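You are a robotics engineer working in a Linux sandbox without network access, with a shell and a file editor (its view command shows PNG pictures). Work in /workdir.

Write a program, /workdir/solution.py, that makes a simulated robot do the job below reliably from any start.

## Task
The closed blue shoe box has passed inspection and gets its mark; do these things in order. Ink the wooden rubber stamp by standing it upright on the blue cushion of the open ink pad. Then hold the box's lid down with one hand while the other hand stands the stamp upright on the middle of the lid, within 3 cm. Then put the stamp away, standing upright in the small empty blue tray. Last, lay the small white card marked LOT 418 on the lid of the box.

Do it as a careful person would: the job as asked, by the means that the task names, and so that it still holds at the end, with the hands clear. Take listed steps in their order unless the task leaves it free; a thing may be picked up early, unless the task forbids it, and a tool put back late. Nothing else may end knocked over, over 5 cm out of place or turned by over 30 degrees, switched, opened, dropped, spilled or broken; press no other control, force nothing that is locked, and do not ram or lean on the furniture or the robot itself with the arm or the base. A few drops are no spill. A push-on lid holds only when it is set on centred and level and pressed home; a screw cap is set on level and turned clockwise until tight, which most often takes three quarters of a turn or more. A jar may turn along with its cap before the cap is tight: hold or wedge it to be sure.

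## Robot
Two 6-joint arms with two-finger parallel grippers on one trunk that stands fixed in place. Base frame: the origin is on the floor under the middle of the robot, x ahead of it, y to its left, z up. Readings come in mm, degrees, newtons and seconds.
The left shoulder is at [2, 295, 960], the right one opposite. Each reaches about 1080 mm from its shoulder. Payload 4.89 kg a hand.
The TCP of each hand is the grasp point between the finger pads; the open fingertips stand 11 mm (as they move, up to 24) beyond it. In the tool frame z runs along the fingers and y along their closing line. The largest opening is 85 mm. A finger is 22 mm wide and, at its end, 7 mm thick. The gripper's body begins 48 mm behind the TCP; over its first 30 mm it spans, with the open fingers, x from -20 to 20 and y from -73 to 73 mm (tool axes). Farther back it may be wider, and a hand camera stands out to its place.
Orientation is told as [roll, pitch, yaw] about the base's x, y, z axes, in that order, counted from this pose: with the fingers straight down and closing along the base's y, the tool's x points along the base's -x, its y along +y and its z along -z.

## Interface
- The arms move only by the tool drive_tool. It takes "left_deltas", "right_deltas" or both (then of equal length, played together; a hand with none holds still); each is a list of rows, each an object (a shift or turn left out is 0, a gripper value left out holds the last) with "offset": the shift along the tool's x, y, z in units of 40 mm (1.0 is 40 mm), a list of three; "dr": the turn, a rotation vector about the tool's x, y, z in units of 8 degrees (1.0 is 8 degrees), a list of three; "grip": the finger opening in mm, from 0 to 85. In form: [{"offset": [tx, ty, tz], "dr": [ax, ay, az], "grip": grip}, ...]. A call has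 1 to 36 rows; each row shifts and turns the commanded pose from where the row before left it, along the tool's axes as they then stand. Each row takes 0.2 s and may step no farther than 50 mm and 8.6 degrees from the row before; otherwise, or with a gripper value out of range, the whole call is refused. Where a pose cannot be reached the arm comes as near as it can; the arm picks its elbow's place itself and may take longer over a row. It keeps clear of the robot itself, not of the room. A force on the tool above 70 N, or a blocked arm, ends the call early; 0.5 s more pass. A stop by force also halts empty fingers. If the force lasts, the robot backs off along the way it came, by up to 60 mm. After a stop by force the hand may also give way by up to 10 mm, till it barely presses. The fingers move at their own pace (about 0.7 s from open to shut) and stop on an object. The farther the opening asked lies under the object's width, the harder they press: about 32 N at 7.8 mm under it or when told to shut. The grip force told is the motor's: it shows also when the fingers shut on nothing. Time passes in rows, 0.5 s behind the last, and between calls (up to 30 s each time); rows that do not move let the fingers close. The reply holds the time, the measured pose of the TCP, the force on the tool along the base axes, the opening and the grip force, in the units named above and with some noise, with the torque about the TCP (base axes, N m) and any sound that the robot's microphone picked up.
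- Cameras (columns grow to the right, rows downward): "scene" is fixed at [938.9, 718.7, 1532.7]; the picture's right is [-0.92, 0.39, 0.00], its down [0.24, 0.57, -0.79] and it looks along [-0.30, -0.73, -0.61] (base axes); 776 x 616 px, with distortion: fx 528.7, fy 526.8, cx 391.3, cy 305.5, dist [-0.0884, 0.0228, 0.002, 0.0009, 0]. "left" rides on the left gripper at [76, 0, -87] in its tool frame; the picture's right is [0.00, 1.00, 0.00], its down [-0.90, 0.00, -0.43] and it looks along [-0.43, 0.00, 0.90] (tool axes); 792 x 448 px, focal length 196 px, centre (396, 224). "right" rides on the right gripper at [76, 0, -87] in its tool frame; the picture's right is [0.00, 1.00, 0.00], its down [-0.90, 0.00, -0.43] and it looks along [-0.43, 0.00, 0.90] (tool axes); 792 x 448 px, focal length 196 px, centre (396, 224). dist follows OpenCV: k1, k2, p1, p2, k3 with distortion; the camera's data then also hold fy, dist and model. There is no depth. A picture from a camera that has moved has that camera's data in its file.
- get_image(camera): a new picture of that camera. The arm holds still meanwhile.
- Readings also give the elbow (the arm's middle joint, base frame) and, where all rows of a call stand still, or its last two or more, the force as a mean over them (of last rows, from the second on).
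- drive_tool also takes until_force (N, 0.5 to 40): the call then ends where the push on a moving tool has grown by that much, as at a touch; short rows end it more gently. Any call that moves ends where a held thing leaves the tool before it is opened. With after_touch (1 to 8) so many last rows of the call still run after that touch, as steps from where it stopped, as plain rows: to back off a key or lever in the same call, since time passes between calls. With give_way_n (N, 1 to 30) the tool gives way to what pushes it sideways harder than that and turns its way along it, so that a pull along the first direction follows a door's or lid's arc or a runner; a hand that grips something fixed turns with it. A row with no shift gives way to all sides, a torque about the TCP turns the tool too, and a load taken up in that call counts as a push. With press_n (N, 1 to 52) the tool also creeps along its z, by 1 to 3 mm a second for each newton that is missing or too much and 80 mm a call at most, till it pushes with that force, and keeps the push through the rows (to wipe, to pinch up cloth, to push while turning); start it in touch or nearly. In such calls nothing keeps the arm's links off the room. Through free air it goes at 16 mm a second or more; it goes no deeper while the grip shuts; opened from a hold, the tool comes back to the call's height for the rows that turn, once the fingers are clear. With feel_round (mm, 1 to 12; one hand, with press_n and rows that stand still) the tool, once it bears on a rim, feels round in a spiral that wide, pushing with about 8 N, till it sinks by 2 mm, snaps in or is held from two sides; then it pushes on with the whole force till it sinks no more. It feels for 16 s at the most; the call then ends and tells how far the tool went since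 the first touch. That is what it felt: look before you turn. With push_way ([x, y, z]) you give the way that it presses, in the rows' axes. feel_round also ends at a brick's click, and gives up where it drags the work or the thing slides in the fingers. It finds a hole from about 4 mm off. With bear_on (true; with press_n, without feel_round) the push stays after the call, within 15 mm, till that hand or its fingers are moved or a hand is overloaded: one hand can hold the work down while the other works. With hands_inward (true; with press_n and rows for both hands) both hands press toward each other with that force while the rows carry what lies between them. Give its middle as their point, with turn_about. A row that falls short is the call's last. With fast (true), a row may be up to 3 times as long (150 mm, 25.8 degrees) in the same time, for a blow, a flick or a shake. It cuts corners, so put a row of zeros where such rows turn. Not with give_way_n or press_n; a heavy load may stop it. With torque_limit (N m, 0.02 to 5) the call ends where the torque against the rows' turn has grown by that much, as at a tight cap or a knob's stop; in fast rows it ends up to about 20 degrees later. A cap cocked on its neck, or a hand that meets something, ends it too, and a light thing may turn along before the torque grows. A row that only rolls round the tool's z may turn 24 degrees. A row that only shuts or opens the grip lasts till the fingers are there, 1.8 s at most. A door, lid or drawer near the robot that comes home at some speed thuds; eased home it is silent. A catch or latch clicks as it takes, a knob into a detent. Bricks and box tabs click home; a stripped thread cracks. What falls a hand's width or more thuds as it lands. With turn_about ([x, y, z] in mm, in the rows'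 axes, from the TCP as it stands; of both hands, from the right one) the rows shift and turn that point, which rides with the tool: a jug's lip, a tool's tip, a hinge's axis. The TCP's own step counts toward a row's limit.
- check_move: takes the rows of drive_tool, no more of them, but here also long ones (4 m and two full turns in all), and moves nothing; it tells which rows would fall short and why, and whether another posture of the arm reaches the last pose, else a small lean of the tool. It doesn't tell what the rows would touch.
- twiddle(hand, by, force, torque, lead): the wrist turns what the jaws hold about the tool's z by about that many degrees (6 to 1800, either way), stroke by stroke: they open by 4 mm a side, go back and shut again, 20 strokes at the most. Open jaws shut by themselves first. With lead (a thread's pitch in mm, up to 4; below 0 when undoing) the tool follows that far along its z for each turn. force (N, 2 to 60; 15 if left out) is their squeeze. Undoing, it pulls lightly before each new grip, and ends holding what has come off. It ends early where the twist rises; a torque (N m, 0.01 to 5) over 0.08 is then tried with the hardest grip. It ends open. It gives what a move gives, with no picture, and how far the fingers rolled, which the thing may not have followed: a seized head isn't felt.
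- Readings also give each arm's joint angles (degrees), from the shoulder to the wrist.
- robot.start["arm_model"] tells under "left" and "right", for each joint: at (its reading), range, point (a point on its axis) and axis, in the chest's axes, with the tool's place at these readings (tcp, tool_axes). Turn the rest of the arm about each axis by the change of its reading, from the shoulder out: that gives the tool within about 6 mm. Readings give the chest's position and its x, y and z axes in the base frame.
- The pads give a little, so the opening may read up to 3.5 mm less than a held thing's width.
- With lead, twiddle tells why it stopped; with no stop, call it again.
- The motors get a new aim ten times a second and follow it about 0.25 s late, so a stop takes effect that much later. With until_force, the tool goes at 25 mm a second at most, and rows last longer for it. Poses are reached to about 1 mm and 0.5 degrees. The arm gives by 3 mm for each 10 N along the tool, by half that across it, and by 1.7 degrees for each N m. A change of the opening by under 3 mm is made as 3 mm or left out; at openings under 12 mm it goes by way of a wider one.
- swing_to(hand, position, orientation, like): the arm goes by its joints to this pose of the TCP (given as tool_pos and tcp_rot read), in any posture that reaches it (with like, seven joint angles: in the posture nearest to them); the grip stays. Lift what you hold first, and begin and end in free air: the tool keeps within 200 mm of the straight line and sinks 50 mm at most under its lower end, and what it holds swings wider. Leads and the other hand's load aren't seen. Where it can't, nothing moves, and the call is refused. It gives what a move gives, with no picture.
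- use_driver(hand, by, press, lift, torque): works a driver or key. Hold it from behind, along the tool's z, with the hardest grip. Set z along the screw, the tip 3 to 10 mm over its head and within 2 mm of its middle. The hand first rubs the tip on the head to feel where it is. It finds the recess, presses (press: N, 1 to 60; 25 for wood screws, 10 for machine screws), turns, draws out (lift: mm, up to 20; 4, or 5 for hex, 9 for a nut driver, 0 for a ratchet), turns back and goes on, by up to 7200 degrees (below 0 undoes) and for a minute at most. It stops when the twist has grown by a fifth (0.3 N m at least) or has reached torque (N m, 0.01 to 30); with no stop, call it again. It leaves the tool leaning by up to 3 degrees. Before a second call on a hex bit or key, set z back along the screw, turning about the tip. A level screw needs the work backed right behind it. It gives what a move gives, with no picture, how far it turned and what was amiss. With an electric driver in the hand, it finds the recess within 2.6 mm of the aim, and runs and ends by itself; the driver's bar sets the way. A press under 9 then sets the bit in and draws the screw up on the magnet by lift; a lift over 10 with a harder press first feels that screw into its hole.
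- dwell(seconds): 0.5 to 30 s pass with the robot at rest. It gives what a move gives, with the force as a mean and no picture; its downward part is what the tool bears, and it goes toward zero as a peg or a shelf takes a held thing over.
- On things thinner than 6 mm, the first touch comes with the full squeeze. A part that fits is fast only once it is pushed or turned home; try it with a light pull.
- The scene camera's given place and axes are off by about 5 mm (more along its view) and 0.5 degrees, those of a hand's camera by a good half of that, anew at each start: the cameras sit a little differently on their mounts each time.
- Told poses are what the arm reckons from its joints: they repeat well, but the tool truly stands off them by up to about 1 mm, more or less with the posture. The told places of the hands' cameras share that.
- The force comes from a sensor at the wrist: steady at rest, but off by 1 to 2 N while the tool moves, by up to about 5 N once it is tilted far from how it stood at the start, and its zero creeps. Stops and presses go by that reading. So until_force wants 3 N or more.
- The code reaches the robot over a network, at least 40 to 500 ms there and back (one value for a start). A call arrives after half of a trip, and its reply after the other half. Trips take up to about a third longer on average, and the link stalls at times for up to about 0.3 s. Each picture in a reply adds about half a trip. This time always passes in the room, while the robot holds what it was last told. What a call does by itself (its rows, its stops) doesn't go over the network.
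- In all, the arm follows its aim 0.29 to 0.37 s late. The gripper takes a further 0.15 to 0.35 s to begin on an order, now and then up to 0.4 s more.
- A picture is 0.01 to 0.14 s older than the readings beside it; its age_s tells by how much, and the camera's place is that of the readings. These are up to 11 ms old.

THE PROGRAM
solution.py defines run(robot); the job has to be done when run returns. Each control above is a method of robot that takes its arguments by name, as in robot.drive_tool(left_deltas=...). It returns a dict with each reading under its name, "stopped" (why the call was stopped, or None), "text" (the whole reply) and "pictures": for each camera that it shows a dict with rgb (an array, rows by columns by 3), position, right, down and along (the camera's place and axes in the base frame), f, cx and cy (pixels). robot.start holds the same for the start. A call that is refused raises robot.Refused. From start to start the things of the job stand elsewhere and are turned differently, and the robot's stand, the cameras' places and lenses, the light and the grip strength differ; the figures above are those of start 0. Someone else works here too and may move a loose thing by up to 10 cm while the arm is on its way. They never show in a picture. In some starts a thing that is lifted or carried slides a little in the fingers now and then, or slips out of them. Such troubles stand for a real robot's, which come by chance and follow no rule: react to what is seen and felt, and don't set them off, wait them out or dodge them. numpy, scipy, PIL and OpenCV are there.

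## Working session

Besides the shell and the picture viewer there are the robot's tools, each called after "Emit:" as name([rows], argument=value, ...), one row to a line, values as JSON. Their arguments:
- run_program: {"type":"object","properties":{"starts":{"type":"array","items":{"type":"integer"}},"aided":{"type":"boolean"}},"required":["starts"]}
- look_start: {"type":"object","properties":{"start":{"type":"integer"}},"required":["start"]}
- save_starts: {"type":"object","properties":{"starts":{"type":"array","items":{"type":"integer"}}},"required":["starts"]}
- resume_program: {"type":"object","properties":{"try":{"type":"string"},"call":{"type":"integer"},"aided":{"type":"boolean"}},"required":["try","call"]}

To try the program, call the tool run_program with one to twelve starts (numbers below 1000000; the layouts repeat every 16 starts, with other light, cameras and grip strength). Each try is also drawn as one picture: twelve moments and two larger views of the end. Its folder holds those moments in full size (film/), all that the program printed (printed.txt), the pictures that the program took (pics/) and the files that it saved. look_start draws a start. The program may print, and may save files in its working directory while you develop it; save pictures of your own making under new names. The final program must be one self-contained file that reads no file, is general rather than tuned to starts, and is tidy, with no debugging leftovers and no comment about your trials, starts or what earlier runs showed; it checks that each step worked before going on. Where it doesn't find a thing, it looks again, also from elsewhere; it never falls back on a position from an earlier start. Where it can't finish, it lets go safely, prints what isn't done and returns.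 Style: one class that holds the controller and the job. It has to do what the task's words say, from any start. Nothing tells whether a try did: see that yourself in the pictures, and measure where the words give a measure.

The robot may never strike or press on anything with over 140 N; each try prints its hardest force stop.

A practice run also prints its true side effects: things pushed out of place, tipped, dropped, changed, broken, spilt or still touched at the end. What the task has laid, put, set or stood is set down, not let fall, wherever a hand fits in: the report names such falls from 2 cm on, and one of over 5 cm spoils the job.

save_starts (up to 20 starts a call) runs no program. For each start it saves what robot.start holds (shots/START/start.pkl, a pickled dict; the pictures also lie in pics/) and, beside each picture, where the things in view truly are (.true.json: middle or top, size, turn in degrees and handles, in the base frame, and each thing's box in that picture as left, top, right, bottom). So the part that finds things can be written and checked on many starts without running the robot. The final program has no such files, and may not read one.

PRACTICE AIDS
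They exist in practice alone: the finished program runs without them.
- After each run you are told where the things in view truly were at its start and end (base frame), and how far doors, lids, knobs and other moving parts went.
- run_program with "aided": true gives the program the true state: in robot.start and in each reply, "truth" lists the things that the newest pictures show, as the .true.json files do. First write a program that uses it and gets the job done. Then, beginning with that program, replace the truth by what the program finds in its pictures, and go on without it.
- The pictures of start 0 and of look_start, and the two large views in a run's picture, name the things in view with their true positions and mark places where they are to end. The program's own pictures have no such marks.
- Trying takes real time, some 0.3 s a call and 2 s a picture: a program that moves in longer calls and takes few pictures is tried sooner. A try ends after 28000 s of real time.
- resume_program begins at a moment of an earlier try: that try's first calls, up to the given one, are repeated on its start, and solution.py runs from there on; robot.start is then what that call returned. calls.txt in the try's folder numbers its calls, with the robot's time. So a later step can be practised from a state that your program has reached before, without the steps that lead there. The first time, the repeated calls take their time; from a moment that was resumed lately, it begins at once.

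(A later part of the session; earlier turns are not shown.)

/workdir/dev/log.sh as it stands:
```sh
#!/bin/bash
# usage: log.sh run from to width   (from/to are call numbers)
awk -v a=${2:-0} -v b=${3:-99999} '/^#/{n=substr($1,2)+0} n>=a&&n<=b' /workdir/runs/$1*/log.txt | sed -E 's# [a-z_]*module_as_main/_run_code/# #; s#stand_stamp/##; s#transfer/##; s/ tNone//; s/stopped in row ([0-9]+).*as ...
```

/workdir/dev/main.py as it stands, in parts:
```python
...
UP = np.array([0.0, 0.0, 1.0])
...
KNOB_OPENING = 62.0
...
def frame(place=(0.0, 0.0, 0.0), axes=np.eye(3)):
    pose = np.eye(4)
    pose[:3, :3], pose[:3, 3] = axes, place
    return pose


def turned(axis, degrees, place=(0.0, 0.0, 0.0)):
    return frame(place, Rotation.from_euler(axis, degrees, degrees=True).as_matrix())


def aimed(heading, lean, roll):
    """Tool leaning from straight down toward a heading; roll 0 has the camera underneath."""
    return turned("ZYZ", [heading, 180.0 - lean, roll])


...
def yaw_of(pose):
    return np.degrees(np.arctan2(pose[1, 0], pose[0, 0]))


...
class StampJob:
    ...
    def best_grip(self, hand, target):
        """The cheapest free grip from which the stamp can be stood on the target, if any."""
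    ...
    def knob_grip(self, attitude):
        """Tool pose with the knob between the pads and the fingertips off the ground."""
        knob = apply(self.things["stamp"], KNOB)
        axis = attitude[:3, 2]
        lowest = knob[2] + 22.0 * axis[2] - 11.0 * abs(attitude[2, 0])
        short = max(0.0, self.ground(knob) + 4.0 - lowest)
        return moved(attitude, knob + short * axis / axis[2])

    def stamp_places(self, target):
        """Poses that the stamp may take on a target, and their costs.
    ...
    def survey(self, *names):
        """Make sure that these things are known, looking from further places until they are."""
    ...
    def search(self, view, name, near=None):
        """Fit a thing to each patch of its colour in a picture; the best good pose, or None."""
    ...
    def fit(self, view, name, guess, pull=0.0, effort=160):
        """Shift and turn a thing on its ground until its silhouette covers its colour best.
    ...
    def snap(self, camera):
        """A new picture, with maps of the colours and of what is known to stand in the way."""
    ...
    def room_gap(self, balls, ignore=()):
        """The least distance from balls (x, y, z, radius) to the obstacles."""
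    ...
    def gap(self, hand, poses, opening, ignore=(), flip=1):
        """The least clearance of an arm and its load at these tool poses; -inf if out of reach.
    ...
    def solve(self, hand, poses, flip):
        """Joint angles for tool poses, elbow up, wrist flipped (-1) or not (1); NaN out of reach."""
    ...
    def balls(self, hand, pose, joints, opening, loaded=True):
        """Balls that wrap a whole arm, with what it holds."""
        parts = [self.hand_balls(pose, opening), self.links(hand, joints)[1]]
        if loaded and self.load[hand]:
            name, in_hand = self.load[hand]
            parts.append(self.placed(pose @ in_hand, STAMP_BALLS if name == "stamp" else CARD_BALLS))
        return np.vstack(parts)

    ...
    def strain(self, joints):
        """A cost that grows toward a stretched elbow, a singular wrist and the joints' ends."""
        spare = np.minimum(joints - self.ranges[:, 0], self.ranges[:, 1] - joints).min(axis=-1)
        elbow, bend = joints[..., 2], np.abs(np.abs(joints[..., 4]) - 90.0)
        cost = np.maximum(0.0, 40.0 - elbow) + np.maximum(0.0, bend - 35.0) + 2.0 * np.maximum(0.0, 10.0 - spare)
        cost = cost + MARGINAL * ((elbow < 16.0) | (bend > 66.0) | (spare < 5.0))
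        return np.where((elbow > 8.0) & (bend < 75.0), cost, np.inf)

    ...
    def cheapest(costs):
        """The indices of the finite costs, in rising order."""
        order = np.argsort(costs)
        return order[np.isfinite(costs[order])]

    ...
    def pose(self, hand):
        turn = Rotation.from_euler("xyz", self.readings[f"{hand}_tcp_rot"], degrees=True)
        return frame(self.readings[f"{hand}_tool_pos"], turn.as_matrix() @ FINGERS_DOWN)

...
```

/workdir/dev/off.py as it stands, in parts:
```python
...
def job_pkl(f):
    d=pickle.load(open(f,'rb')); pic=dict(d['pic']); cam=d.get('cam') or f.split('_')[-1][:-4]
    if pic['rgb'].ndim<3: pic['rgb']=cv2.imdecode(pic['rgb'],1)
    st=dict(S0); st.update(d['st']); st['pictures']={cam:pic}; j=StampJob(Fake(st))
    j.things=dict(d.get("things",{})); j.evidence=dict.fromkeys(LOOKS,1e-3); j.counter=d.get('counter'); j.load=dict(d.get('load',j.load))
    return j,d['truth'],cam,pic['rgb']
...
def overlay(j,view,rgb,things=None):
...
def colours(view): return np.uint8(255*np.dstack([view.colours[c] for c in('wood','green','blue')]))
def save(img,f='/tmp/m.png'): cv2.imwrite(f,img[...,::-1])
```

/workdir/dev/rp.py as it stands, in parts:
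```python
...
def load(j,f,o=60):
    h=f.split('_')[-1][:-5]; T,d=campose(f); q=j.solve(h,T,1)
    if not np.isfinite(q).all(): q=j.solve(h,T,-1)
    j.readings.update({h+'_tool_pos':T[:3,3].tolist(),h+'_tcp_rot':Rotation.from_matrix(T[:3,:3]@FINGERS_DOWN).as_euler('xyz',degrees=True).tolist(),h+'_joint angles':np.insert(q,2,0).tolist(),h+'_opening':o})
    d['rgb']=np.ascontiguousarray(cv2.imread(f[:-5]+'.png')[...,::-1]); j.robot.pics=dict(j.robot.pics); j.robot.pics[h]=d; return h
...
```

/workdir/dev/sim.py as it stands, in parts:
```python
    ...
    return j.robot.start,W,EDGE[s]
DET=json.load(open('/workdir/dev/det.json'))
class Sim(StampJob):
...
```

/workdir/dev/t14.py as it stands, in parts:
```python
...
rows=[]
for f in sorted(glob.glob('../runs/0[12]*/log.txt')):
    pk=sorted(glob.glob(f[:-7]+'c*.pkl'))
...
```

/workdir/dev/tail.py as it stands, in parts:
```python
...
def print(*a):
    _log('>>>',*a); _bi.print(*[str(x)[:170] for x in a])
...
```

View /tmp/m.png

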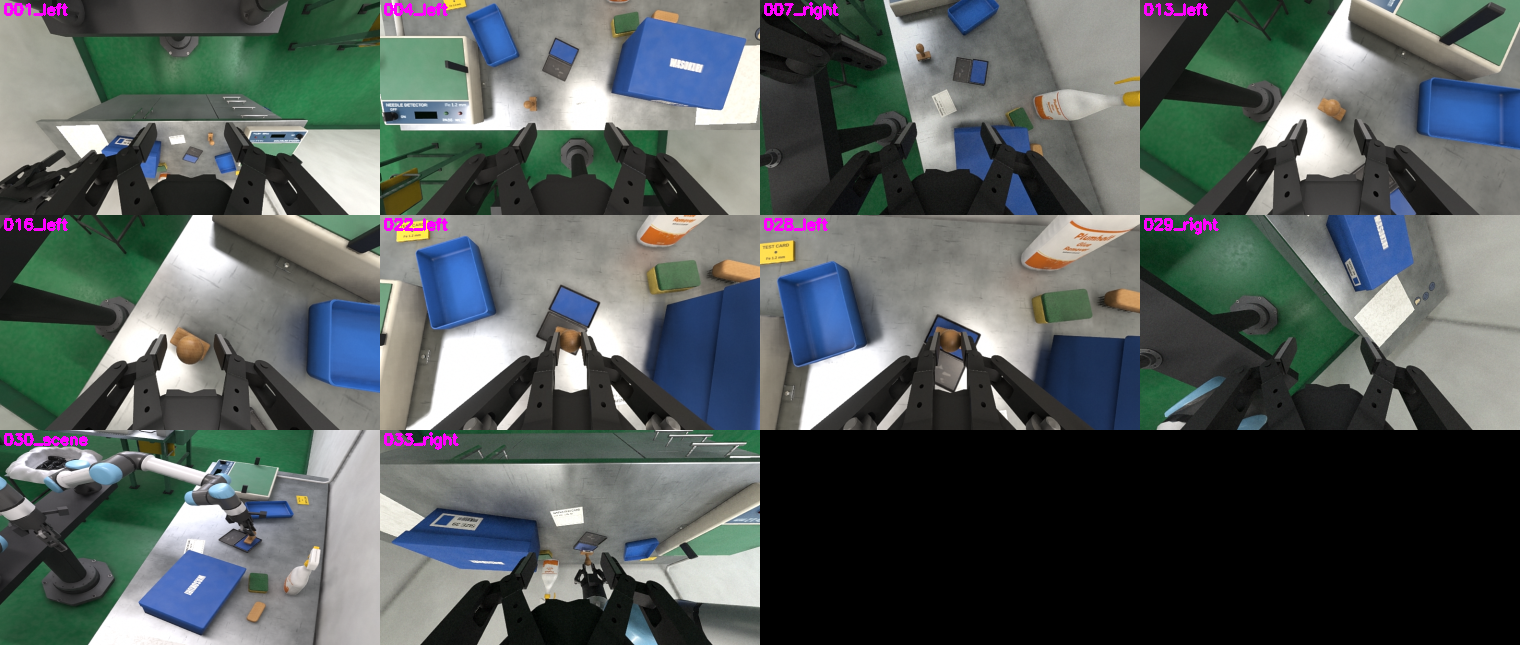

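View /workdir/runs/027_start138/film.png

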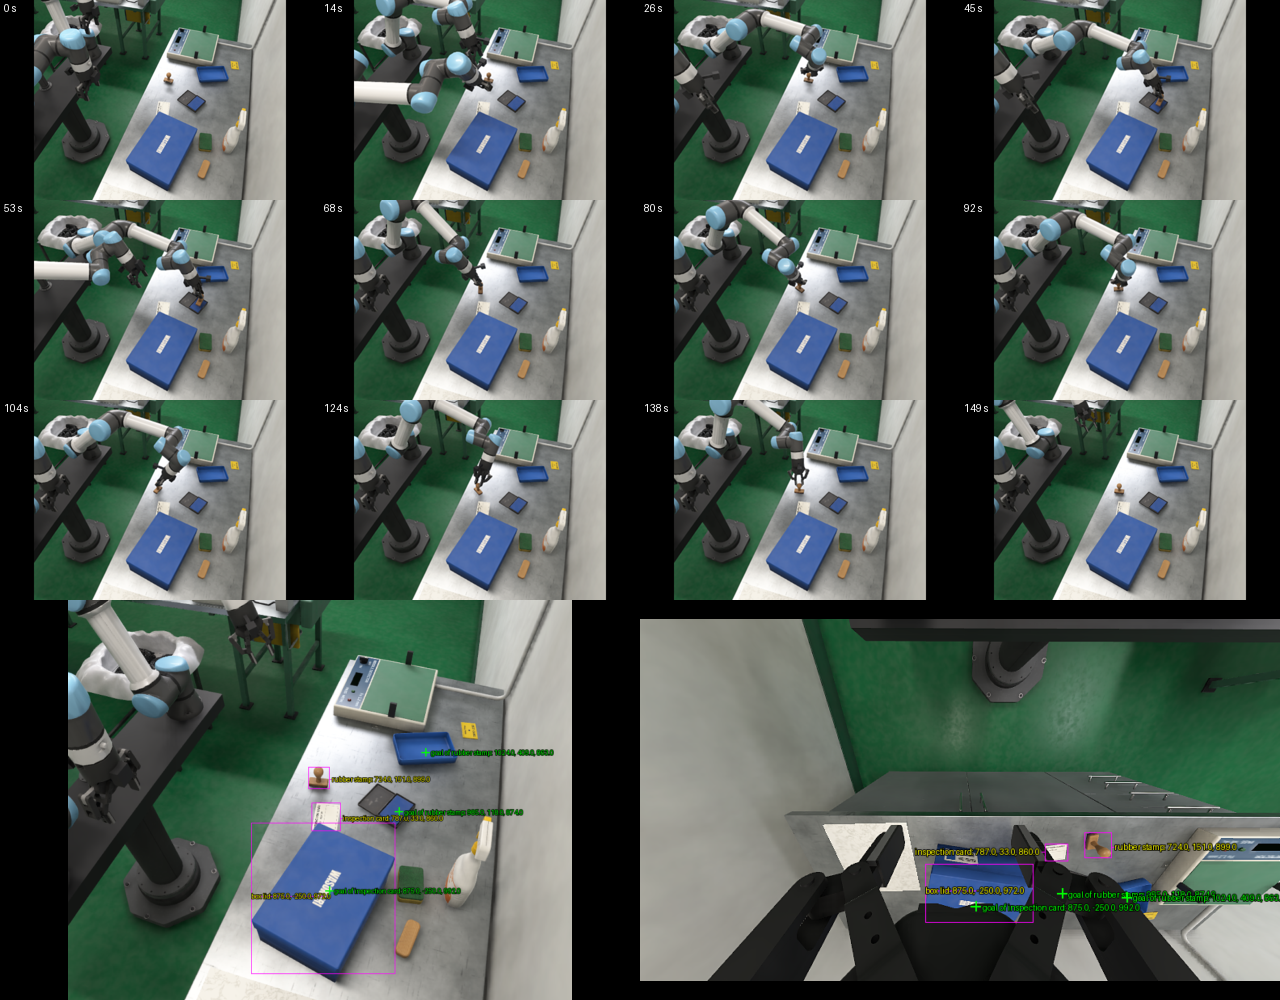

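```bash
cd /workdir/dev; cat main.py tail.py > ../solution.py; grep -h "held: off" ../runs/0*/log.txt | sort | uniq -c | sort -rn | awk '{$1=$1};1' | ./py -c "
import sys,re
R=[]
for l in sys.stdin:
    m=re.search(r'^(\d+).*off (\[.*\]) tilt (\S+) yaw (\S+)',l); R+=[(eval(m[2]),float(m[3]),float(m[4]))]*int(m[1])
print(len(R)); [print(r) for r in sorted(R,key=lambda r:r[0][2])[:14]]"; grep -l "held: off" ../runs/*/log.txt | wc -l
```

```text
835
([4.0, -8.0, -5.0], 3.0, 0.0)
([3.0, -8.0, -5.0], 3.0, 0.0)
([0.0, 1.0, -3.0], 1.0, -1.0)
([0.0, 1.0, -2.0], 1.0, -1.0)
([0.0, 1.0, -2.0], 1.0, -1.0)
([5.0, -1.0, -2.0], 0.0, -4.0)
([4.0, -0.0, -2.0], 0.0, -4.0)
([-1.0, 1.0, -2.0], 1.0, -1.0)
([1.0, -1.0, -1.0], 0.0, -2.0)
([1.0, -1.0, -1.0], 0.0, -2.0)
([1.0, -1.0, -1.0], 0.0, -2.0)
([1.0, -1.0, -1.0], 0.0, -2.0)
([1.0, -1.0, -1.0], 0.0, -2.0)
([2.0, -1.0, -1.0], 0.0, 0.0)
98
```

Emit:
run_program(starts=[138,124], aided=true)

```text
start 138: the program ran to its end; ended at 1986 s after 840 calls; force stops 0; side effects: none; picture: runs/028_start138/film.png
truly, at the start (base frame, mm): rubber stamp middle [753.0, 262.0, 899.0], turned 0.0 degrees; ink pad top [970.0, 127.0, 874.0], turned 65.0 degrees; box lid middle [875.0, -250.0, 972.0], turned -101.0 degrees; sachet tray top [1024.0, 409.0, 863.0], turned -68.0 degrees; inspection card middle [787.0, 33.0, 860.0], turned 100.0 degrees
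truly, at the end (base frame, mm): rubber stamp middle [1027.0, 412.0, 903.0], turned -32.0 degrees; ink pad top [971.0, 121.0, 874.0], turned 66.0 degrees; box lid middle [875.0, -250.0, 972.0], turned -101.0 degrees; sachet tray top [1024.0, 409.0, 863.0], turned -68.0 degrees; inspection card middle [879.0, -249.0, 990.0], turned 91.0 degrees; shoe box middle [875.0, -250.0, 923.0], turned -101.0 degrees
truly, parts that move: spray bottle trigger turns from 0 (shut) to 20 (open) degrees: -0 at the start, -0 to -0 on the way, -0 at the end; left bench cupboard door turns from 0 (shut) to 108 (open) degrees: 0 at the start, 0 to 0 on the way, 0 at the end
done: inking the stamp
done: stamping the lid
putting the stamp away: the stamp does not get within reach of its place
putting the stamp away: the stamp does not get within reach of its place
putting the stamp away: the stamp does not get within reach of its place
putting the stamp away: the stamp does not get within reach of its place
putting the stamp away: the stamp does not get within reach of its place
putting the stamp away: the stamp does not get within reach of its place
putting the stamp away: the stamp does not get within reach of its place
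putting the stamp away: the stamp does not get within reach of its place
putting the stamp away: stopped in row 5 (left hand): the held thing left the tool; the commanded pose is now the measured one
putting the stamp away: stopped in row 10 (left hand): the held thing left the tool; the commanded pose is now the measured one
done: putting the stamp away
done: laying the card on the lid
truth: ['ink pad 3mm tilt0', 'box lid 13mm tilt0', 'ink pad 0mm tilt0', 'ink pad 254mm tilt0', 'ink pad 3mm tilt0', 'ink pad 253mm tilt0', 'ink pad 2mm tilt0', 'ink pad 253mm ti

start 124: the program ran to its end; ended at 251 s after 118 calls; force stops 0; side effects: none; picture: runs/028_start124/film.png
truly, at the start (base frame, mm): rubber stamp middle [721.0, 125.0, 899.0], turned 0.0 degrees; ink pad top [856.0, 0.0, 874.0], turned -112.0 degrees; box lid middle [772.0, -341.0, 972.0], turned -160.0 degrees; sachet tray top [655.0, 309.0, 863.0], turned -28.0 degrees; inspection card middle [677.0, -23.0, 860.0], turned 70.0 degrees; sachet tray middle [655.0, 309.0, 875.0], turned 62.0 degrees; shoe box middle [772.0, -341.0, 923.0], turned -160.0 degrees
truly, at the end (base frame, mm): rubber stamp middle [660.0, 301.0, 903.0], turned -113.0 degrees; ink pad top [856.0, 0.0, 874.0], turned -112.0 degrees; box lid middle [772.0, -341.0, 972.0], turned -160.0 degrees; sachet tray top [655.0, 309.0, 863.0], turned -28.0 degrees; inspection card middle [769.0, -349.0, 990.0], turned 74.0 degrees; shoe box middle [772.0, -341.0, 923.0], turned -160.0 degrees; sachet tray middle [655.0, 309.0, 875.0], turned 62.0 degrees
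truly, parts that move: spray bottle trigger turns from 0 (shut) to 20 (open) degrees: -0 at the start, -0 to -0 on the way, -0 at the end; detector switch turns from 0 (shut) to 90 (open) degrees: 0 at the start, 0 to 0 on the way, 0 at the end; top packing bench drawer slides from 0 (shut) to 495 (open) mm: 0 at the start, 0 to 0 on the way, 0 at the end; left bench cupboard door turns from 0 (shut) to 108 (open) degrees: 0 at the start, 0 to 0 on the way, 0 at the end
done: inking the stamp
done: stamping the lid
done: putting the stamp away
done: laying the card on the lid
truth: ['ink pad 4mm tilt0', 'box lid 7mm tilt0', 'sachet tray 9mm tilt0']
```

```bash
cd /workdir/dev; cp main.py ../solution.py; ./log.sh 028_start138 1 100 210
```

```text
#1 survey left 
#2 t8.0 survey/viewpoints  l 35r p[733.9,101.9,1179.4] F[0.7,0.5,-1.3] o85.1 q[17,24,62,105,96,-164] 
#3 survey left 
     look 0.6s box d(4,-2,1deg); tray d(3,6,-0deg); pad d(3,0,0deg); stamp d(1,1,0deg) true[753,262,899]
#4 t13.8 survey/viewpoints  r 22r p[791.4,-43,1156.7] F[-2.6,0.7,0.8] o85.1 q[10,36,49,98,63,118] 
#5 survey right 
     look 0.1s tray d(1,6,1deg); pad d(-0,1,0deg); stamp d(-1,-2,1deg) true[753,262,899]
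     plan_transfer 1.4s ('left','pad',[-90,155,180])
#6 t18.9 park/travel  r 14r p[499,-299.5,1210.2] F[-1.2,0.5,-0.6] o85.1 q[-2,-18,102,104,89,128] 
#7 t20.3 pick_stamp/travel/set_fingers  l 2r p[734,101.8,1179.4] F[0.7,0.5,-1.7] o62.5 q[17,24,62,105,96,-164] 
#8 t28.1 pick_stamp/travel  l 36r p[756.8,239.9,1029] F[1.1,-0.3,-0.4] o62.5 q[-2,28,74,104,74,13] 
#9 t32.2 pick_stamp/travel  l 17r p[751.6,290.2,984.8] F[1.1,-0.3,0.4] o62.5 q[-9,29,79,104,65,80] 
#10 pick_stamp/confirm_stamp/see_stamp left 
     look 0.1s tray d(4,5,0deg); pad d(1,1,0deg); stamp d(0,0,-0deg) true[753,262,899]
#11 t33.6 pick_stamp/glide  l 3r p[753.2,279.2,958.3] F[1.2,0.1,-0.1] o62.5 q[-8,31,81,107,65,81] 
#12 t35.4 pick_stamp/glide  l 6r p[753,263,921.7] F[1.1,0,0.2] o62.5 q[-7,33,83,113,65,83] 
#13 pick_stamp/confirm_stamp/see_stamp left 
     look 0.1s tray d(5,5,0deg); pad d(2,0,0deg); stamp d(-0,2,0deg) true[753,262,899]
#14 t37.9 pick_stamp/set_fingers  l 2r p[753.3,262.3,921.9] F[1.1,-0.3,-0.2] o31.1 q[-6,33,83,113,65,83] 
#15 t39.5 pick_stamp/glide  l 5r p[753.1,262.3,945.7] F[1.2,-0.1,-1] o31.1 q[-6,31,82,110,65,83] 
#16 t43.5 carry_stamp/lower_stamp/travel  l 17r p[909.4,155.8,990.2] F[1.3,0.5,-2.2] o31.1 q[7,46,57,127,83,163] 
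#17 carry_stamp/lower_stamp/unmoved left 
     look 0.1s box d(3,-4,1deg); tray d(4,6,0deg); pad d(2,-0,1deg)
      held: off [1,-0,1] tilt 0 yaw 0
#18 t45.6 carry_stamp/lower_stamp/travel  l 6r p[972.2,126.1,960.2] F[0.6,0.5,-1.4] o30.7 q[8,59,36,120,83,165] 
#19 t46.6 carry_stamp/lower_stamp/touch_down/glide  l 2r p[973.6,126.5,955.7] F[0.8,0.3,-1.6] o30.7 q[8,60,36,120,83,165] 
#20 t49.2 carry_stamp/lower_stamp/touch_down/feel  l 20r p[974.1,126.3,936] F[0.8,0.4,-0.8] o30.7 q[8,60,37,122,84,165] TOUCH10
#21 carry_stamp/lower_stamp/unmoved left 
     look 0.1s tray d(3,7,0deg); pad d(2,-0,1deg)
      held: off [0,-1,-0] tilt 0 yaw -5
#22 t51.1 carry_stamp/press  l 5r p[974.1,126.1,935.8] F[1.4,-0.4,5.7] o30.7 q[8,60,38,122,84,165] 
#23 t53.2 carry_stamp/let_go/set_fingers  l 2r p[974.1,126.2,935.8] F[1.2,0.4,-1.4] o62.5 q[8,60,38,122,84,165] 
#24 t55.4 carry_stamp/let_go/glide  l 8r p[947.2,137.9,994.1] F[1.3,0.4,-1.4] o62.5 q[8,53,44,120,83,165] 
#25 carry_stamp/see_stamp left 
     look 0.1s box d(4,-6,1deg); tray d(2,7,0deg); pad d(1,-0,1deg); stamp d(1,-0,1deg) true[973,126,913]
>>> done: inking the stamp
     plan_transfer 1.0s ('left','box',[-80,125,180])
#26 t59.9 pick_stamp/travel  l 13r p[963.4,182.4,976.1] F[1.9,-0.2,-0.5] o62.5 q[-6,61,38,104,35,97] 
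#27 pick_stamp/confirm_stamp/see_stamp left 
     look 0.1s box d(3,-6,1deg); pad d(1,0,1deg); stamp d(1,-1,4deg) true[973,126,913]
#28 t61.4 pick_stamp/glide  l 3r p[968,157.6,958.2] F[2.1,-0.3,-0.5] o62.5 q[-4,64,36,106,35,99] 
#29 t63.2 pick_stamp/glide  l 6r p[973.3,125.6,935.9] F[1.6,0,-0.6] o62.5 q[-2,67,34,111,36,103] 
#30 pick_stamp/confirm_stamp/see_stamp left 
     look 0.1s box d(3,-6,1deg); pad d(1,0,1deg); stamp d(1,0,2deg) true[973,126,913]
#31 t65.0 pick_stamp/set_fingers  l 2r p[973.5,125.2,936.3] F[2.1,0.1,-0.2] o30.3 q[-2,67,34,111,36,103] 
#32 t66.7 pick_stamp/glide  l 5r p[973.3,125.3,960.5] F[1.9,0.3,-1.4] o30.3 q[-2,66,32,108,36,103] 
#33 t73.7 carry_stamp/lower_stamp/travel  l 31r p[867.7,-248.6,1075.8] F[2.6,0.9,-2.3] o30.3 q[28,68,20,140,71,166] 
#34 carry_stamp/lower_stamp/unmoved left 
     look 0.1s box d(1,-1,1deg)
      held: off [-1,-0,0] tilt 0 yaw -2
#35 t76.5 /lower_stamp/hold_lid/travel/set_fingers  r 2r p[499.2,-299.2,1210.2] F[-1.9,0.6,-0.2] o0.0 q[-2,-18,102,104,89,128] 
#36 t80.6 carry_stamp/lower_stamp/hold_lid/travel  r 17r p[931.6,-391.5,1065.5] F[-2.4,1.3,1] o0.0 q[-15,47,41,97,61,107] 
#37 carry_stamp/lower_stamp/hold_lid/unmoved right 
     look 0.1s box d(0,-3,1deg); pad d(1,0,1deg)
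      held: off [-1,-0,-0] tilt 0 yaw -2
#38 t82.6 mp/lower_stamp/hold_lid/touch_down/glide  r 6r p[932,-391.6,1028.6] F[-2.7,0.8,1.6] o0.0 q[-15,48,46,102,61,107] 
#39 t84.5 amp/lower_stamp/hold_lid/touch_down/feel  r 8r p[931.5,-392.4,1015.3] F[-1.8,0.5,1.6] o0.0 q[-15,48,48,104,61,107] TOUCH7
#40 t86.4 carry_stamp/lower_stamp/hold_lid/press  r 6r p[931.4,-392.4,1015.1] F[-1.3,1.2,8] o0.0 q[-15,48,48,104,61,107] 
#41 t87.5 y_stamp/lower_stamp/hold_lid/lid_is_held  
#42 carry_stamp/lower_stamp/unmoved left 
     look 0.2s 
      held: off [-1,-0,0] tilt 0 yaw -2
#43 t88.6 carry_stamp/lower_stamp/travel  l 1r p[864.4,-244.5,1076.3] F[2.4,0.4,-2.5] o30.3 q[28,66,24,142,71,166] 
#44 t89.6 carry_stamp/lower_stamp/touch_down/glide  l 2r p[865.7,-245,1072.9] F[2.4,0.5,-2.1] o30.3 q[28,66,24,143,71,166] 
#45 t92.3 carry_stamp/lower_stamp/touch_down/feel  l 20r p[864.7,-244.9,1051.4] F[2.5,0.6,-2.4] o30.3 q[28,66,27,146,71,166] TOUCH10
#46 carry_stamp/lower_stamp/unmoved left 
     look 0.1s box d(-0,-1,1deg)
      held: off [-0,0,-0] tilt 0 yaw -2
#47 t94.1 carry_stamp/press  l 5r p[865,-244.7,1051.3] F[2.2,-0.6,6.1] o30.3 q[28,66,27,146,71,166] 
#48 t96.2 carry_stamp/let_go/set_fingers  l 2r p[864.7,-244.4,1051.5] F[2.5,0.7,-1.6] o62.2 q[28,66,28,146,71,166] 
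#49 t98.4 carry_stamp/let_go/glide  l 8r p[829.5,-200.5,1085.8] F[2.2,0.7,-2] o62.2 q[26,53,48,153,70,165] 
#50 carry_stamp/see_stamp left 
     look 0.1s box d(-0,-1,0deg); stamp d(0,-0,3deg) true[864,-244,1028]
#51 t99.7 carry_stamp/lid_is_held  
>>> done: stamping the lid
#52 t101.6 free_up/release_lid/glide  r 6r p[931.4,-392.1,1061.9] F[-2.3,1.5,0.7] o0.0 q[-15,47,42,98,61,107] 
#53 t105.6 free_up/release_lid/park/travel  r 17r p[500.9,-301.3,1210.5] F[-1.5,0.1,-0.3] o0.0 q[-3,-18,102,104,89,128] 
     plan_transfer 2.7s ('left','pad',[-50,130,180])
#54 t109.3 pick_stamp/travel  l 2r p[830.7,-203.1,1096.6] F[2.5,0.3,-1.9] o62.2 q[27,53,42,143,73,164] 
#55 pick_stamp/confirm_stamp/see_stamp left 
     look 0.1s box d(-0,-0,0deg); stamp d(1,-1,2deg) true[864,-244,1028]
#56 t110.8 pick_stamp/glide  l 3r p[844.1,-221.8,1077.9] F[2.4,0.6,-1.7] o62.2 q[28,58,35,141,73,165] 
#57 t112.6 pick_stamp/glide  l 6r p[865.8,-244.1,1052.3] F[1.8,0.5,-2.2] o62.2 q[28,68,21,136,74,166] 
#58 pick_stamp/confirm_stamp/see_stamp left 
     look 0.1s box d(-0,0,0deg); stamp d(0,1,2deg) true[864,-244,1028]
#59 t114.5 pick_stamp/set_fingers  l 2r p[865.8,-243.9,1052.4] F[1.7,0.8,-1.5] o30.7 q[28,68,21,136,74,166] 
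#60 t116.1 pick_stamp/glide  l 5r p[866.1,-243.9,1075.6] F[1.7,0.8,-2.6] o30.7 q[28,68,16,132,74,166] 
#61 t123.7 carry_stamp/lower_stamp/travel  l 34r p[955.3,193.9,991.1] F[2,0.1,-0.6] o30.7 q[-6,57,42,107,40,102] 
#62 carry_stamp/lower_stamp/unmoved left 
     look 0.1s box d(-0,-0,0deg); pad d(0,-0,0deg)
      held: off [-0,-0,-1] tilt 0 yaw -2
#63 t125.7 carry_stamp/lower_stamp/travel  l 6r p[971.3,125,959.8] F[1.7,0.6,-1] o30.7 q[-1,64,35,112,41,109] 
#64 t126.6 carry_stamp/lower_stamp/touch_down/glide  l 1r p[969.4,125.6,957] F[1.9,0.3,-0.6] o30.7 q[-1,63,36,113,42,109] 
#65 t129.2 carry_stamp/lower_stamp/touch_down/feel  l 20r p[970.1,125.6,937.2] F[2.1,0.3,-0.3] o30.7 q[-1,64,37,116,42,109] TOUCH10
#66 carry_stamp/lower_stamp/unmoved left 
     look 0.1s box d(0,-1,1deg); pad d(-0,-0,1deg)
      held: off [0,0,-1] tilt 0 yaw -3
#67 t131.1 carry_stamp/press  l 5r p[970.5,125.8,937.1] F[1.8,-0.2,6.8] o30.7 q[-1,64,37,116,41,109] 
#68 t133.1 carry_stamp/let_go/set_fingers  l 2r p[970.5,125.8,937.1] F[1.5,0,-0.5] o62.5 q[-1,64,37,115,42,109] 
#69 t135.3 carry_stamp/let_go/glide  l 8r p[958,177.5,978.4] F[2,0.4,-0.6] o62.5 q[-5,58,42,110,41,104] 
#70 carry_stamp/see_stamp left 
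     look 0.1s box d(0,-1,1deg); pad d(0,0,1deg); stamp d(1,-1,3deg) true[970,127,913]
#71 an_spot_card/find_card/see_card left 
     see_card 0.7s True m.80/- card d(-3,-2,0deg) true[787,33,860] edge 626.8 over -119.6
#72 t148.9 _spot_card/find_card/viewpoints  l 24r p[669.6,32,1066.3] F[0.9,0.7,-2.1] o62.5 q[26,21,88,136,102,22] 
#73 an_spot_card/find_card/see_card left 
     see_card 1.1s True m.83/-/.90/.90 card d(1,0,0deg) true[787,33,860] edge 629.0 over -121.6
     plan_transfer 9.2s ('left','counter',[-30,150,180])
#74 t156.9 pick_stamp/travel  l 30r p[940,145,996.4] F[0.8,0.8,-1.9] o62.5 q[6,49,53,129,78,159] 
#75 pick_stamp/confirm_stamp/see_stamp left 
     look 0.1s box d(0,-2,1deg); tray d(2,7,0deg); pad d(0,0,1deg); stamp d(1,-1,0deg) true[970,127,913]
#76 t158.4 pick_stamp/glide  l 3r p[954,135.7,971] F[1,0,-1.7] o62.5 q[6,53,50,130,79,159] 
#77 t160.2 pick_stamp/glide  l 6r p[971.1,125.8,936] F[1.1,0.6,-2] o62.5 q[7,58,45,131,79,159] 
#78 pick_stamp/confirm_stamp/see_stamp left 
     look 0.1s tray d(2,8,0deg); pad d(0,0,1deg); stamp d(-1,0,1deg) true[970,127,913]
#79 t162.1 pick_stamp/set_fingers  l 2r p[971.1,125.9,936.5] F[0.9,0.7,-1.3] o30.3 q[7,58,46,131,78,160] 
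#80 t163.7 pick_stamp/glide  l 5r p[971,126,960.2] F[1.1,0.5,-2.3] o30.3 q[7,57,44,128,78,160] 
#81 t167.5 carry_stamp/lower_stamp/travel  l 16r p[720.3,158.9,946.2] F[1.5,0.4,-2.2] o30.3 q[6,24,103,155,76,156] 
#82 t168.4 carry_stamp/lower_stamp/travel  l 1r p[719.5,158.8,946.2] F[1.5,0.3,-2] o30.3 q[6,24,103,154,76,155] 
#83 t169.5 carry_stamp/lower_stamp/touch_down/glide  l 2r p[719.5,158.6,942.7] F[1.7,0.5,-1.6] o30.3 q[6,25,103,154,76,155] 
#84 t171.9 carry_stamp/lower_stamp/touch_down/feel  l 20r p[720,159.3,923] F[1.6,0.2,-1] o30.3 q[6,26,104,157,76,155] TOUCH10
#85 t173.4 carry_stamp/let_go/set_fingers  l 2r p[719.9,159.2,923] F[1.3,0.1,-1.6] o62.2 q[6,26,104,158,76,155] 
#86 t175.6 carry_stamp/let_go/glide  l 8r p[691.2,179.2,983.7] F[1.4,0.6,-2] o62.2 q[4,17,106,150,75,153] 
#87 carry_stamp/see_stamp left 
     look 0.1s tray d(2,7,0deg); pad d(0,-0,1deg); stamp d(1,-1,1deg) true[718,161,899]
     plan_transfer 24.9s ('left','pad',[-30,155,180])
#88 t201.9 pick_stamp/travel  l 3r p[692.5,175.3,985] F[1.3,1,-1.4] o62.2 q[6,18,102,143,80,158] 
#89 pick_stamp/confirm_stamp/see_stamp left 
     look 0.1s tray d(3,8,0deg); pad d(1,-0,1deg); stamp d(1,-0,0deg) true[718,161,899]
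#90 t203.4 pick_stamp/glide  l 3r p[704.1,169.4,958.8] F[1.1,0.8,-1] o62.2 q[7,22,102,146,80,159] 
#91 t205.2 pick_stamp/glide  l 6r p[719.9,160.7,921.7] F[0.6,0.6,-1] o62.2 q[7,27,101,151,81,159] 
#92 pick_stamp/confirm_stamp/see_stamp left 
     look 0.1s tray d(4,8,0deg); pad d(1,-0,1deg); stamp d(-1,0,-0deg) true[718,161,899]
#93 t207.1 pick_stamp/set_fingers  l 2r p[720,160.8,922] F[0.6,0.9,-0.5] o31.1 q[7,26,101,151,81,159] 
#94 t208.7 pick_stamp/glide  l 5r p[719.6,160.6,946.2] F[1.3,0.2,-2] o31.1 q[7,25,100,148,81,159] 
#95 t212.5 carry_stamp/lower_stamp/travel  l 16r p[910.4,155.1,989.7] F[0.8,0.8,-2] o31.1 q[6,46,58,128,82,163] 
#96 carry_stamp/lower_stamp/unmoved left 
     look 0.1s box d(1,-2,0deg); tray d(3,8,0deg); pad d(1,-0,0deg)
      held: off [1,-1,0] tilt 0 yaw 0
#97 t214.6 carry_stamp/lower_stamp/travel  l 6r p[974.1,125.9,959.9] F[1.1,0.8,-1.5] o31.1 q[8,60,36,120,83,165] 
#98 t215.6 carry_stamp/lower_stamp/touch_down/glide  l 2r p[974.7,125,956.1] F[1,0.6,-1.7] o31.1 q[8,60,36,120,83,164] 
#99 t218.1 carry_stamp/lower_stamp/touch_down/feel  l 20r p[974.6,125.5,936.3] F[1,0.5,-0.6] o31.1 q[8,60,38,122,83,164] TOUCH10
#100 carry_stamp/lower_stamp/unmoved left 
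     look 0.1s tray d(3,8,0deg); pad d(1,-0,0deg)
      held: off [1,-1,-0] tilt 0 yaw 0
```

```bash
cd /workdir/dev; grep -E "plan_transfer|>>>|held: off" ../runs/028_start138/log.txt | cut -c1-120 | awk '{$1=$1};1' | tail -n +8 | tr '\n' ';' | cut -c1-6000
```

```text
held: off [-1.0, -0.0, 0.0] tilt 0 yaw -2;held: off [-0.0, 0.0, -0.0] tilt 0 yaw -2;>>> done: stamping the lid;plan_transfer 2.7s ('left', 'pad', [-50.0, 130.0, 180.0]);held: off [-0.0, -0.0, -1.0] tilt 0 yaw -2;held: off [0.0, 0.0, -1.0] tilt 0 yaw -3;plan_transfer 9.2s ('left', 'counter', [-30.0, 150.0, 180.0]);plan_transfer 24.9s ('left', 'pad', [-30.0, 155.0, 180.0]);held: off [1.0, -1.0, 0.0] tilt 0 yaw 0;held: off [1.0, -1.0, -0.0] tilt 0 yaw 0;plan_transfer 7.6s ('left', 'counter', [-30.0, 150.0, 180.0]);plan_transfer 24.9s ('left', 'pad', [-30.0, 150.0, 180.0]);held: off [1.0, -1.0, -0.0] tilt 0 yaw 0;held: off [1.0, -1.0, 0.0] tilt 0 yaw 0;>>> putting the stamp away: the stamp does not get within reach of its place;plan_transfer 7.2s ('left', 'counter', [-30.0, 150.0, 180.0]);plan_transfer 24.5s ('left', 'pad', [-30.0, 150.0, 180.0]);held: off [0.0, -1.0, -0.0] tilt 0 yaw 0;held: off [1.0, -0.0, -0.0] tilt 0 yaw 0;plan_transfer 7.6s ('left', 'counter', [-30.0, 150.0, 180.0]);plan_transfer 24.6s ('left', 'pad', [-30.0, 150.0, 180.0]);held: off [-1.0, -2.0, 1.0] tilt 4 yaw -1;held: off [-0.0, -2.0, 0.0] tilt 4 yaw -1;plan_transfer 7.4s ('left', 'counter', [-40.0, 150.0, 180.0]);>>> putting the stamp away: the stamp does not get within reach of its place;plan_transfer 25.2s ('left', 'pad', [-40.0, 150.0, 180.0]);held: off [-1.0, -1.0, 0.0] tilt 3 yaw 0;held: off [-0.0, -1.0, 0.0] tilt 2 yaw 0;plan_transfer 8.0s ('left', 'counter', [-40.0, 150.0, 180.0]);plan_transfer 24.2s ('left', 'pad', [-40.0,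 150.0, 180.0]);held: off [1.0, -1.0, -0.0] tilt 0 yaw -1;held: off [1.0, -1.0, -0.0] tilt 0 yaw -1;plan_transfer 7.2s ('left', 'counter', [-40.0, 150.0, 180.0]);plan_transfer 23.3s ('left', 'pad', [-40.0, 150.0, 180.0]);held: off [1.0, -1.0, 0.0] tilt 0 yaw -2;held: off [-1.0, -2.0, 1.0] tilt 5 yaw -2;>>> putting the stamp away: the stamp does not get within reach of its place;plan_transfer 7.3s ('left', 'counter', [-40.0, 150.0, 180.0]);plan_transfer 23.5s ('left', 'pad', [-40.0, 150.0, 180.0]);held: off [0.0, -1.0, 0.0] tilt 0 yaw -1;held: off [0.0, -1.0, -0.0] tilt 0 yaw -1;plan_transfer 7.1s ('left', 'counter', [-40.0, 150.0, 180.0]);plan_transfer 24.3s ('left', 'pad', [-40.0, 150.0, 180.0]);held: off [1.0, -1.0, 0.0] tilt 0 yaw 0;held: off [0.0, -1.0, 0.0] tilt 0 yaw 0;plan_transfer 7.0s ('left', 'counter', [-40.0, 150.0, 180.0]);>>> putting the stamp away: the stamp does not get within reach of its place;plan_transfer 24.2s ('left', 'pad', [-40.0, 150.0, 180.0]);held: off [1.0, -1.0, -0.0] tilt 0 yaw 0;held: off [1.0, -1.0, 0.0] tilt 0 yaw 0;plan_transfer 7.3s ('left', 'counter', [-40.0, 150.0, 180.0]);plan_transfer 24.5s ('left', 'pad', [-40.0, 150.0, 180.0]);held: off [1.0, -1.0, -1.0] tilt 0 yaw 0;held: off [1.0, -1.0, -0.0] tilt 0 yaw 0;plan_transfer 7.5s ('left', 'counter', [-40.0, 150.0, 180.0]);plan_transfer 24.0s ('left', 'pad', [-40.0, 150.0, 180.0]);held: off [1.0, -1.0, 0.0] tilt 0 yaw 1;held: off [2.0, -1.0, -0.0] tilt 1 yaw 1;>>> putting the stamp away: the stamp does not get within reach of its place;plan_transfer 7.1s ('left', 'counter', [-40.0, 150.0, 180.0]);plan_transfer 22.7s ('left', 'pad', [-40.0, 150.0, 180.0]);held: off [1.0, -1.0, -0.0] tilt 0 yaw -2;held: off [0.0, -1.0, 0.0] tilt 0 yaw -2;plan_transfer 6.9s ('left', 'counter', [-40.0, 150.0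, 180.0]);plan_transfer 23.0s ('left', 'pad', [-40.0, 150.0, 180.0]);held: off [-1.0, -1.0, -0.0] tilt 2 yaw 3;held: off [-2.0, -2.0, -1.0] tilt 6 yaw 5;plan_transfer 7.1s ('left', 'counter', [-40.0, 150.0, 180.0]);>>> putting the stamp away: the stamp does not get within reach of its place;plan_transfer 23.2s ('left', 'pad', [-40.0, 150.0, 180.0]);held: off [0.0, -1.0, -0.0] tilt 0 yaw 0;held: off [0.0, -1.0, -0.0] tilt 0 yaw 0;plan_transfer 6.9s ('left', 'counter', [-40.0, 150.0, 180.0]);plan_transfer 24.7s ('left', 'pad', [-40.0, 150.0, 180.0]);held: off [1.0, -1.0, -0.0] tilt 1 yaw 1;held: off [1.0, -1.0, -1.0] tilt 1 yaw 1;plan_transfer 7.3s ('left', 'counter', [-40.0, 150.0, 180.0]);plan_transfer 24.7s ('left', 'pad', [-40.0, 150.0, 180.0]);held: off [0.0, -1.0, -1.0] tilt 0 yaw 0;held: off [1.0, -1.0, -0.0] tilt 0 yaw 0;>>> putting the stamp away: the stamp does not get within reach of its place;plan_transfer 7.7s ('left', 'counter', [-40.0, 150.0, 180.0]);plan_transfer 25.5s ('left', 'pad', [-40.0, 150.0, 180.0]);held: off [1.0, -1.0, 1.0] tilt 0 yaw -1;held: off [0.0, -1.0, 0.0] tilt 0 yaw -1;plan_transfer 8.0s ('left', 'counter', [-40.0, 150.0, 180.0]);plan_transfer 28.0s ('left', 'pad', [-40.0, 150.0, 180.0]);held: off [1.0, -1.0, -0.0] tilt 0 yaw -1;held: off [1.0, -1.0, -0.0] tilt 0 yaw -1;plan_transfer 8.1s ('left', 'counter', [-40.0, 150.0, 180.0]);>>> putting the stamp away: the stamp does not get within reach of its place;plan_transfer 26.9s ('left', 'pad', [-40.0, 150.0, 180.0]);held: off [1.0, -1.0, -1.0] tilt 0 yaw -1;held: off [0.0, -1.0, -0.0] tilt 1 yaw -2;plan_transfer 8.7s ('left', 'counter', [-40.0, 150.0, 180.0]);plan_transfer 29.6s ('left', 'pad', [-30.0, 155.0, 180.0]);>>> putting the stamp away: stopped in row 5 (left hand): the held thing left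 the tool; the commanded pose is now the me;plan_transfer 2.6s ('left', 'tray', [-30.0, 150.0, 180.0]);>>> putting the stamp away: stopped in row 10 (left hand): the held thing left the tool; the commanded pose is now the m;plan_transfer 1.6s None;plan_transfer 2.0s ('left', 'counter', [-20.0, 170.0, 0.0]);plan_transfer 3.4s ('left', 'counter', [10.0, 150.0, 180.0]);plan_transfer 3.0s ('left', 'tray', [10.0, 145.0, 180.0]);held: off [1.0, 0.0, 0.0] tilt 0 yaw 0;held: off [1.0, 0.0, -0.0] tilt 0 yaw 0;>>> done: putting the stamp away;>>> done: laying the card on the lid;>>> truth: ['ink pad 3mm tilt0', 'box lid 13mm tilt0', 'ink pad 0mm tilt0', 'ink pad 254mm tilt0', 'ink pad 3mm tilt0',;
```

```bash
cd /workdir/dev; cat > t16.py <<'E'
from off import *
import off, main, main_024
np.set_printoptions(suppress=True,precision=1,linewidth=200)
for M in (main_024,main):
    off.StampJob=M.StampJob
    j,t,cam,rgb=off.job_pkl('../runs/028_start138/c087_left.pkl')
    print({n:(T[:3,3].round().tolist(),round(yaw_of(T))) for n,T in j.things.items()})
    t0=time.time(); p=j.best_grip('left','tray'); print(M.__name__,p and p.cost,time.time()-t0)
places=j.stamp_places('tray'); R=[]
stamp=j.things['stamp']
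for lean in (0,*range(10,60,5)):
  for roll in (0,180):
    grip=j.knob_grip(aimed(0,lean,roll)); tools=places.poses@np.linalg.inv(np.linalg.inv(grip)@stamp)
    q=j.solve('left',places.lift@tools,1); st=j.strain(q)+j.strain(j.solve('left',tools,1))
    for i in j.cheapest(st)[:40]:
        T=tools[i]; poses=[T,places.lift@T,T@frame(-70*UP)]
        g=j.gap('left',poses,KNOB_OPENING,('stamp','other arm'))
        if g>-15:
            B=np.vstack([j.balls('left',P,qq,62.) for P,qq in zip(poses,j.solve('left',np.array(poses),1))]); n=len(B)//3
            gs=[j.room_gap(b[None],('stamp',)) for b in B]; k=int(np.argmin(gs))
            R.append((round(st[i]),round(g),lean,roll,Rotation.from_matrix(T[:3,:3]).as_euler('ZYZ',degrees=True).round().tolist(),q[i].round().tolist(),k%n,B[k].round().tolist()))
R.sort(key=lambda r:(r[0]>=1000,-r[1])); [print(*r) for r in R[:12]]; print(); [print(*r) for r in sorted([r for r in R if r[0]>=1000],key=lambda r:-r[1])[:6]]
E
./py t16.py
```

```text
{'box': ([875.0, -252.0, 860.0], 80), 'tray': ([1026.0, 417.0, 860.0], 112), 'pad': ([970.0, 127.0, 860.0], 66), 'card': ([788.0, 33.0, 860.0], 100), 'stamp': ([718.0, 161.0, 860.0], -120)}
main_024 None 25.67363715171814
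{'box': ([875.0, -252.0, 860.0], 80), 'tray': ([1026.0, 417.0, 860.0], 112), 'pad': ([970.0, 127.0, 860.0], 66), 'card': ([788.0, 33.0, 860.0], 100), 'stamp': ([718.0, 161.0, 860.0], -120)}
main None 24.981115102767944
18 -3 50 180 [56.0, 130.0, 180.0] [2.0, 65.0, 35.0, 132.0, 130.0, -134.0] 61 [830.0, 391.0, 1027.0, 78.0]
3 -4 40 180 [48.0, 140.0, 180.0] [-0.0, 62.0, 37.0, 128.0, 118.0, -140.0] 11 [971.0, 435.0, 947.0, 12.0]
0 -4 45 0 [48.0, 135.0, 0.0] [0.0, 61.0, 40.0, 135.0, 122.0, 38.0] 61 [817.0, 415.0, 1041.0, 78.0]
0 -4 45 180 [48.0, 135.0, 180.0] [0.0, 61.0, 40.0, 135.0, 122.0, -142.0] 61 [817.0, 415.0, 1041.0, 78.0]
12 -6 35 180 [48.0, 145.0, 180.0] [-1.0, 63.0, 32.0, 120.0, 115.0, -139.0] 11 [972.0, 437.0, 948.0, 12.0]
24 -7 30 180 [48.0, 150.0, 180.0] [-2.0, 65.0, 26.0, 112.0, 111.0, -138.0] 11 [974.0, 438.0, 948.0, 12.0]
10 -9 45 180 [56.0, 135.0, 180.0] [1.0, 64.0, 35.0, 127.0, 126.0, -133.0] 8 [990.0, 446.0, 921.0, 6.0]
13 -9 50 180 [56.0, 130.0, 180.0] [2.0, 64.0, 37.0, 134.0, 130.0, -135.0] 61 [826.0, 399.0, 1026.0, 78.0]
23 -9 55 180 [56.0, 125.0, 180.0] [3.0, 66.0, 37.0, 139.0, 134.0, -137.0] 61 [829.0, 381.0, 1004.0, 78.0]
0 -10 40 0 [40.0, 140.0, -0.0] [-1.0, 59.0, 43.0, 135.0, 113.0, 31.0] 19 [975.0, 441.0, 947.0, 12.0]
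0 -10 40 180 [40.0, 140.0, 180.0] [-1.0, 59.0, 43.0, 135.0, 113.0, -149.0] 11 [975.0, 441.0, 947.0, 12.0]
35 -11 30 180 [56.0, 150.0, 180.0] [-2.0, 67.0, 19.0, 105.0, 114.0, -130.0] 11 [966.0, 442.0, 948.0, 12.0]

1040 -9 25 180 [48.0, 155.0, 180.0] [-3.0, 68.0, 16.0, 103.0, 107.0, -138.0] 11 [975.0, 440.0, 948.0, 12.0]
```

```bash
cd /workdir/dev; cat > t17.py <<'E'
from off import *
import glob
tot=0; miss=[]
for r in sorted(glob.glob('../runs/0[12]*')):
    pk=sorted(glob.glob(r+'/c*.pkl'))
    if len(pk)<10 or r.split('/')[-1]<'010': continue
    first=None
    for f in pk[:30]:
        if 'detector' in pickle.load(open(f,'rb')).get('things',{}): first=f.split('/c')[-1][:3]; break
    tot+=1; miss.append((r.split('/')[-1][4:].replace('start',''),first))
print(tot,miss)
ims=[]
for n in ('003_left','010_left','017_left','075_left'):
    j,t,cam,rgb=job_pkl(f'../runs/028_start138/c{n}.pkl'); v=j.snap(cam)
    if j.counter is None: j.survey()
    D=frame((j.counter[0,3]+257,json.load(open('det.json'))[10],860.))
    F=max((j.fit(v,'detector',D@turned('z',y)) for y in (0,)),key=lambda f:f.match); print(n,F.pose[:3,3].round(),round(yaw_of(F.pose)),round(F.match,2),round(F.seen,2))
    ims.append(np.hstack([overlay(j,v,rgb,{'detector':F.pose}),colours(v)]))
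save(cv2.resize(np.vstack(ims),None,fx=.7,fy=.7,interpolation=cv2.INTER_AREA))
print(json.load(open('det.json')))
E
./py t17.py
```

```text
74 [('19', '005'), ('20', '005'), ('24', '005'), ('25', '005'), ('27', '005'), ('28', '005'), ('29', '005'), ('30', '005'), ('31', '005'), ('32', '005'), ('33', '005'), ('34', '005'), ('35', '005'), ('36', '005'), ('37', '005'), ('38', '005'), ('39', '007'), ('40', '005'), ('33', '005'), ('35', '005'), ('36', '005'), ('37', '005'), ('38', '005'), ('39', '007'), ('41', '005'), ('42', '005'), ('43', '005'), ('44', '005'), ('45', '005'), ('46', '005'), ('47', '005'), ('48', '005'), ('49', '005'), ('50', '005'), ('49', '005'), ('51', '005'), ('52', '005'), ('53', '005'), ('54', '005'), ('55', '007'), ('56', '005'), ('57', '005'), ('58', '005'), ('59', '005'), ('60', '005'), ('61', '005'), ('62', '005'), ('63', '005'), ('64', '005'), ('65', '005'), ('66', '005'), ('67', '005'), ('68', '005'), ('69', None), ('70', '005'), ('71', '007'), ('72', '005'), ('73', '005'), ('66', '007'), ('67', '007'), ('70', '007'), ('72', '007'), ('73', '007'), ('74', '005'), ('75', '005'), ('76', '005'), ('77', '005'), ('78', '005'), ('79', '005'), ('80', '005'), ('81', '005'), ('80', '005'), ('124', '005'), ('138', None)]
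003_left [886. 672. 860.] 0 0.76 0.75
010_left [888. 680. 860.] 0 0.0 0.0
017_left [888. 680. 860.] 0 0.0 0.0
075_left [886. 680. 860.] 0 0.0 0.0
[622, 672, 668, 618, 609, 639, 668, 562, 600, 670, 680, 600, 640, 640, 616, 660]
```

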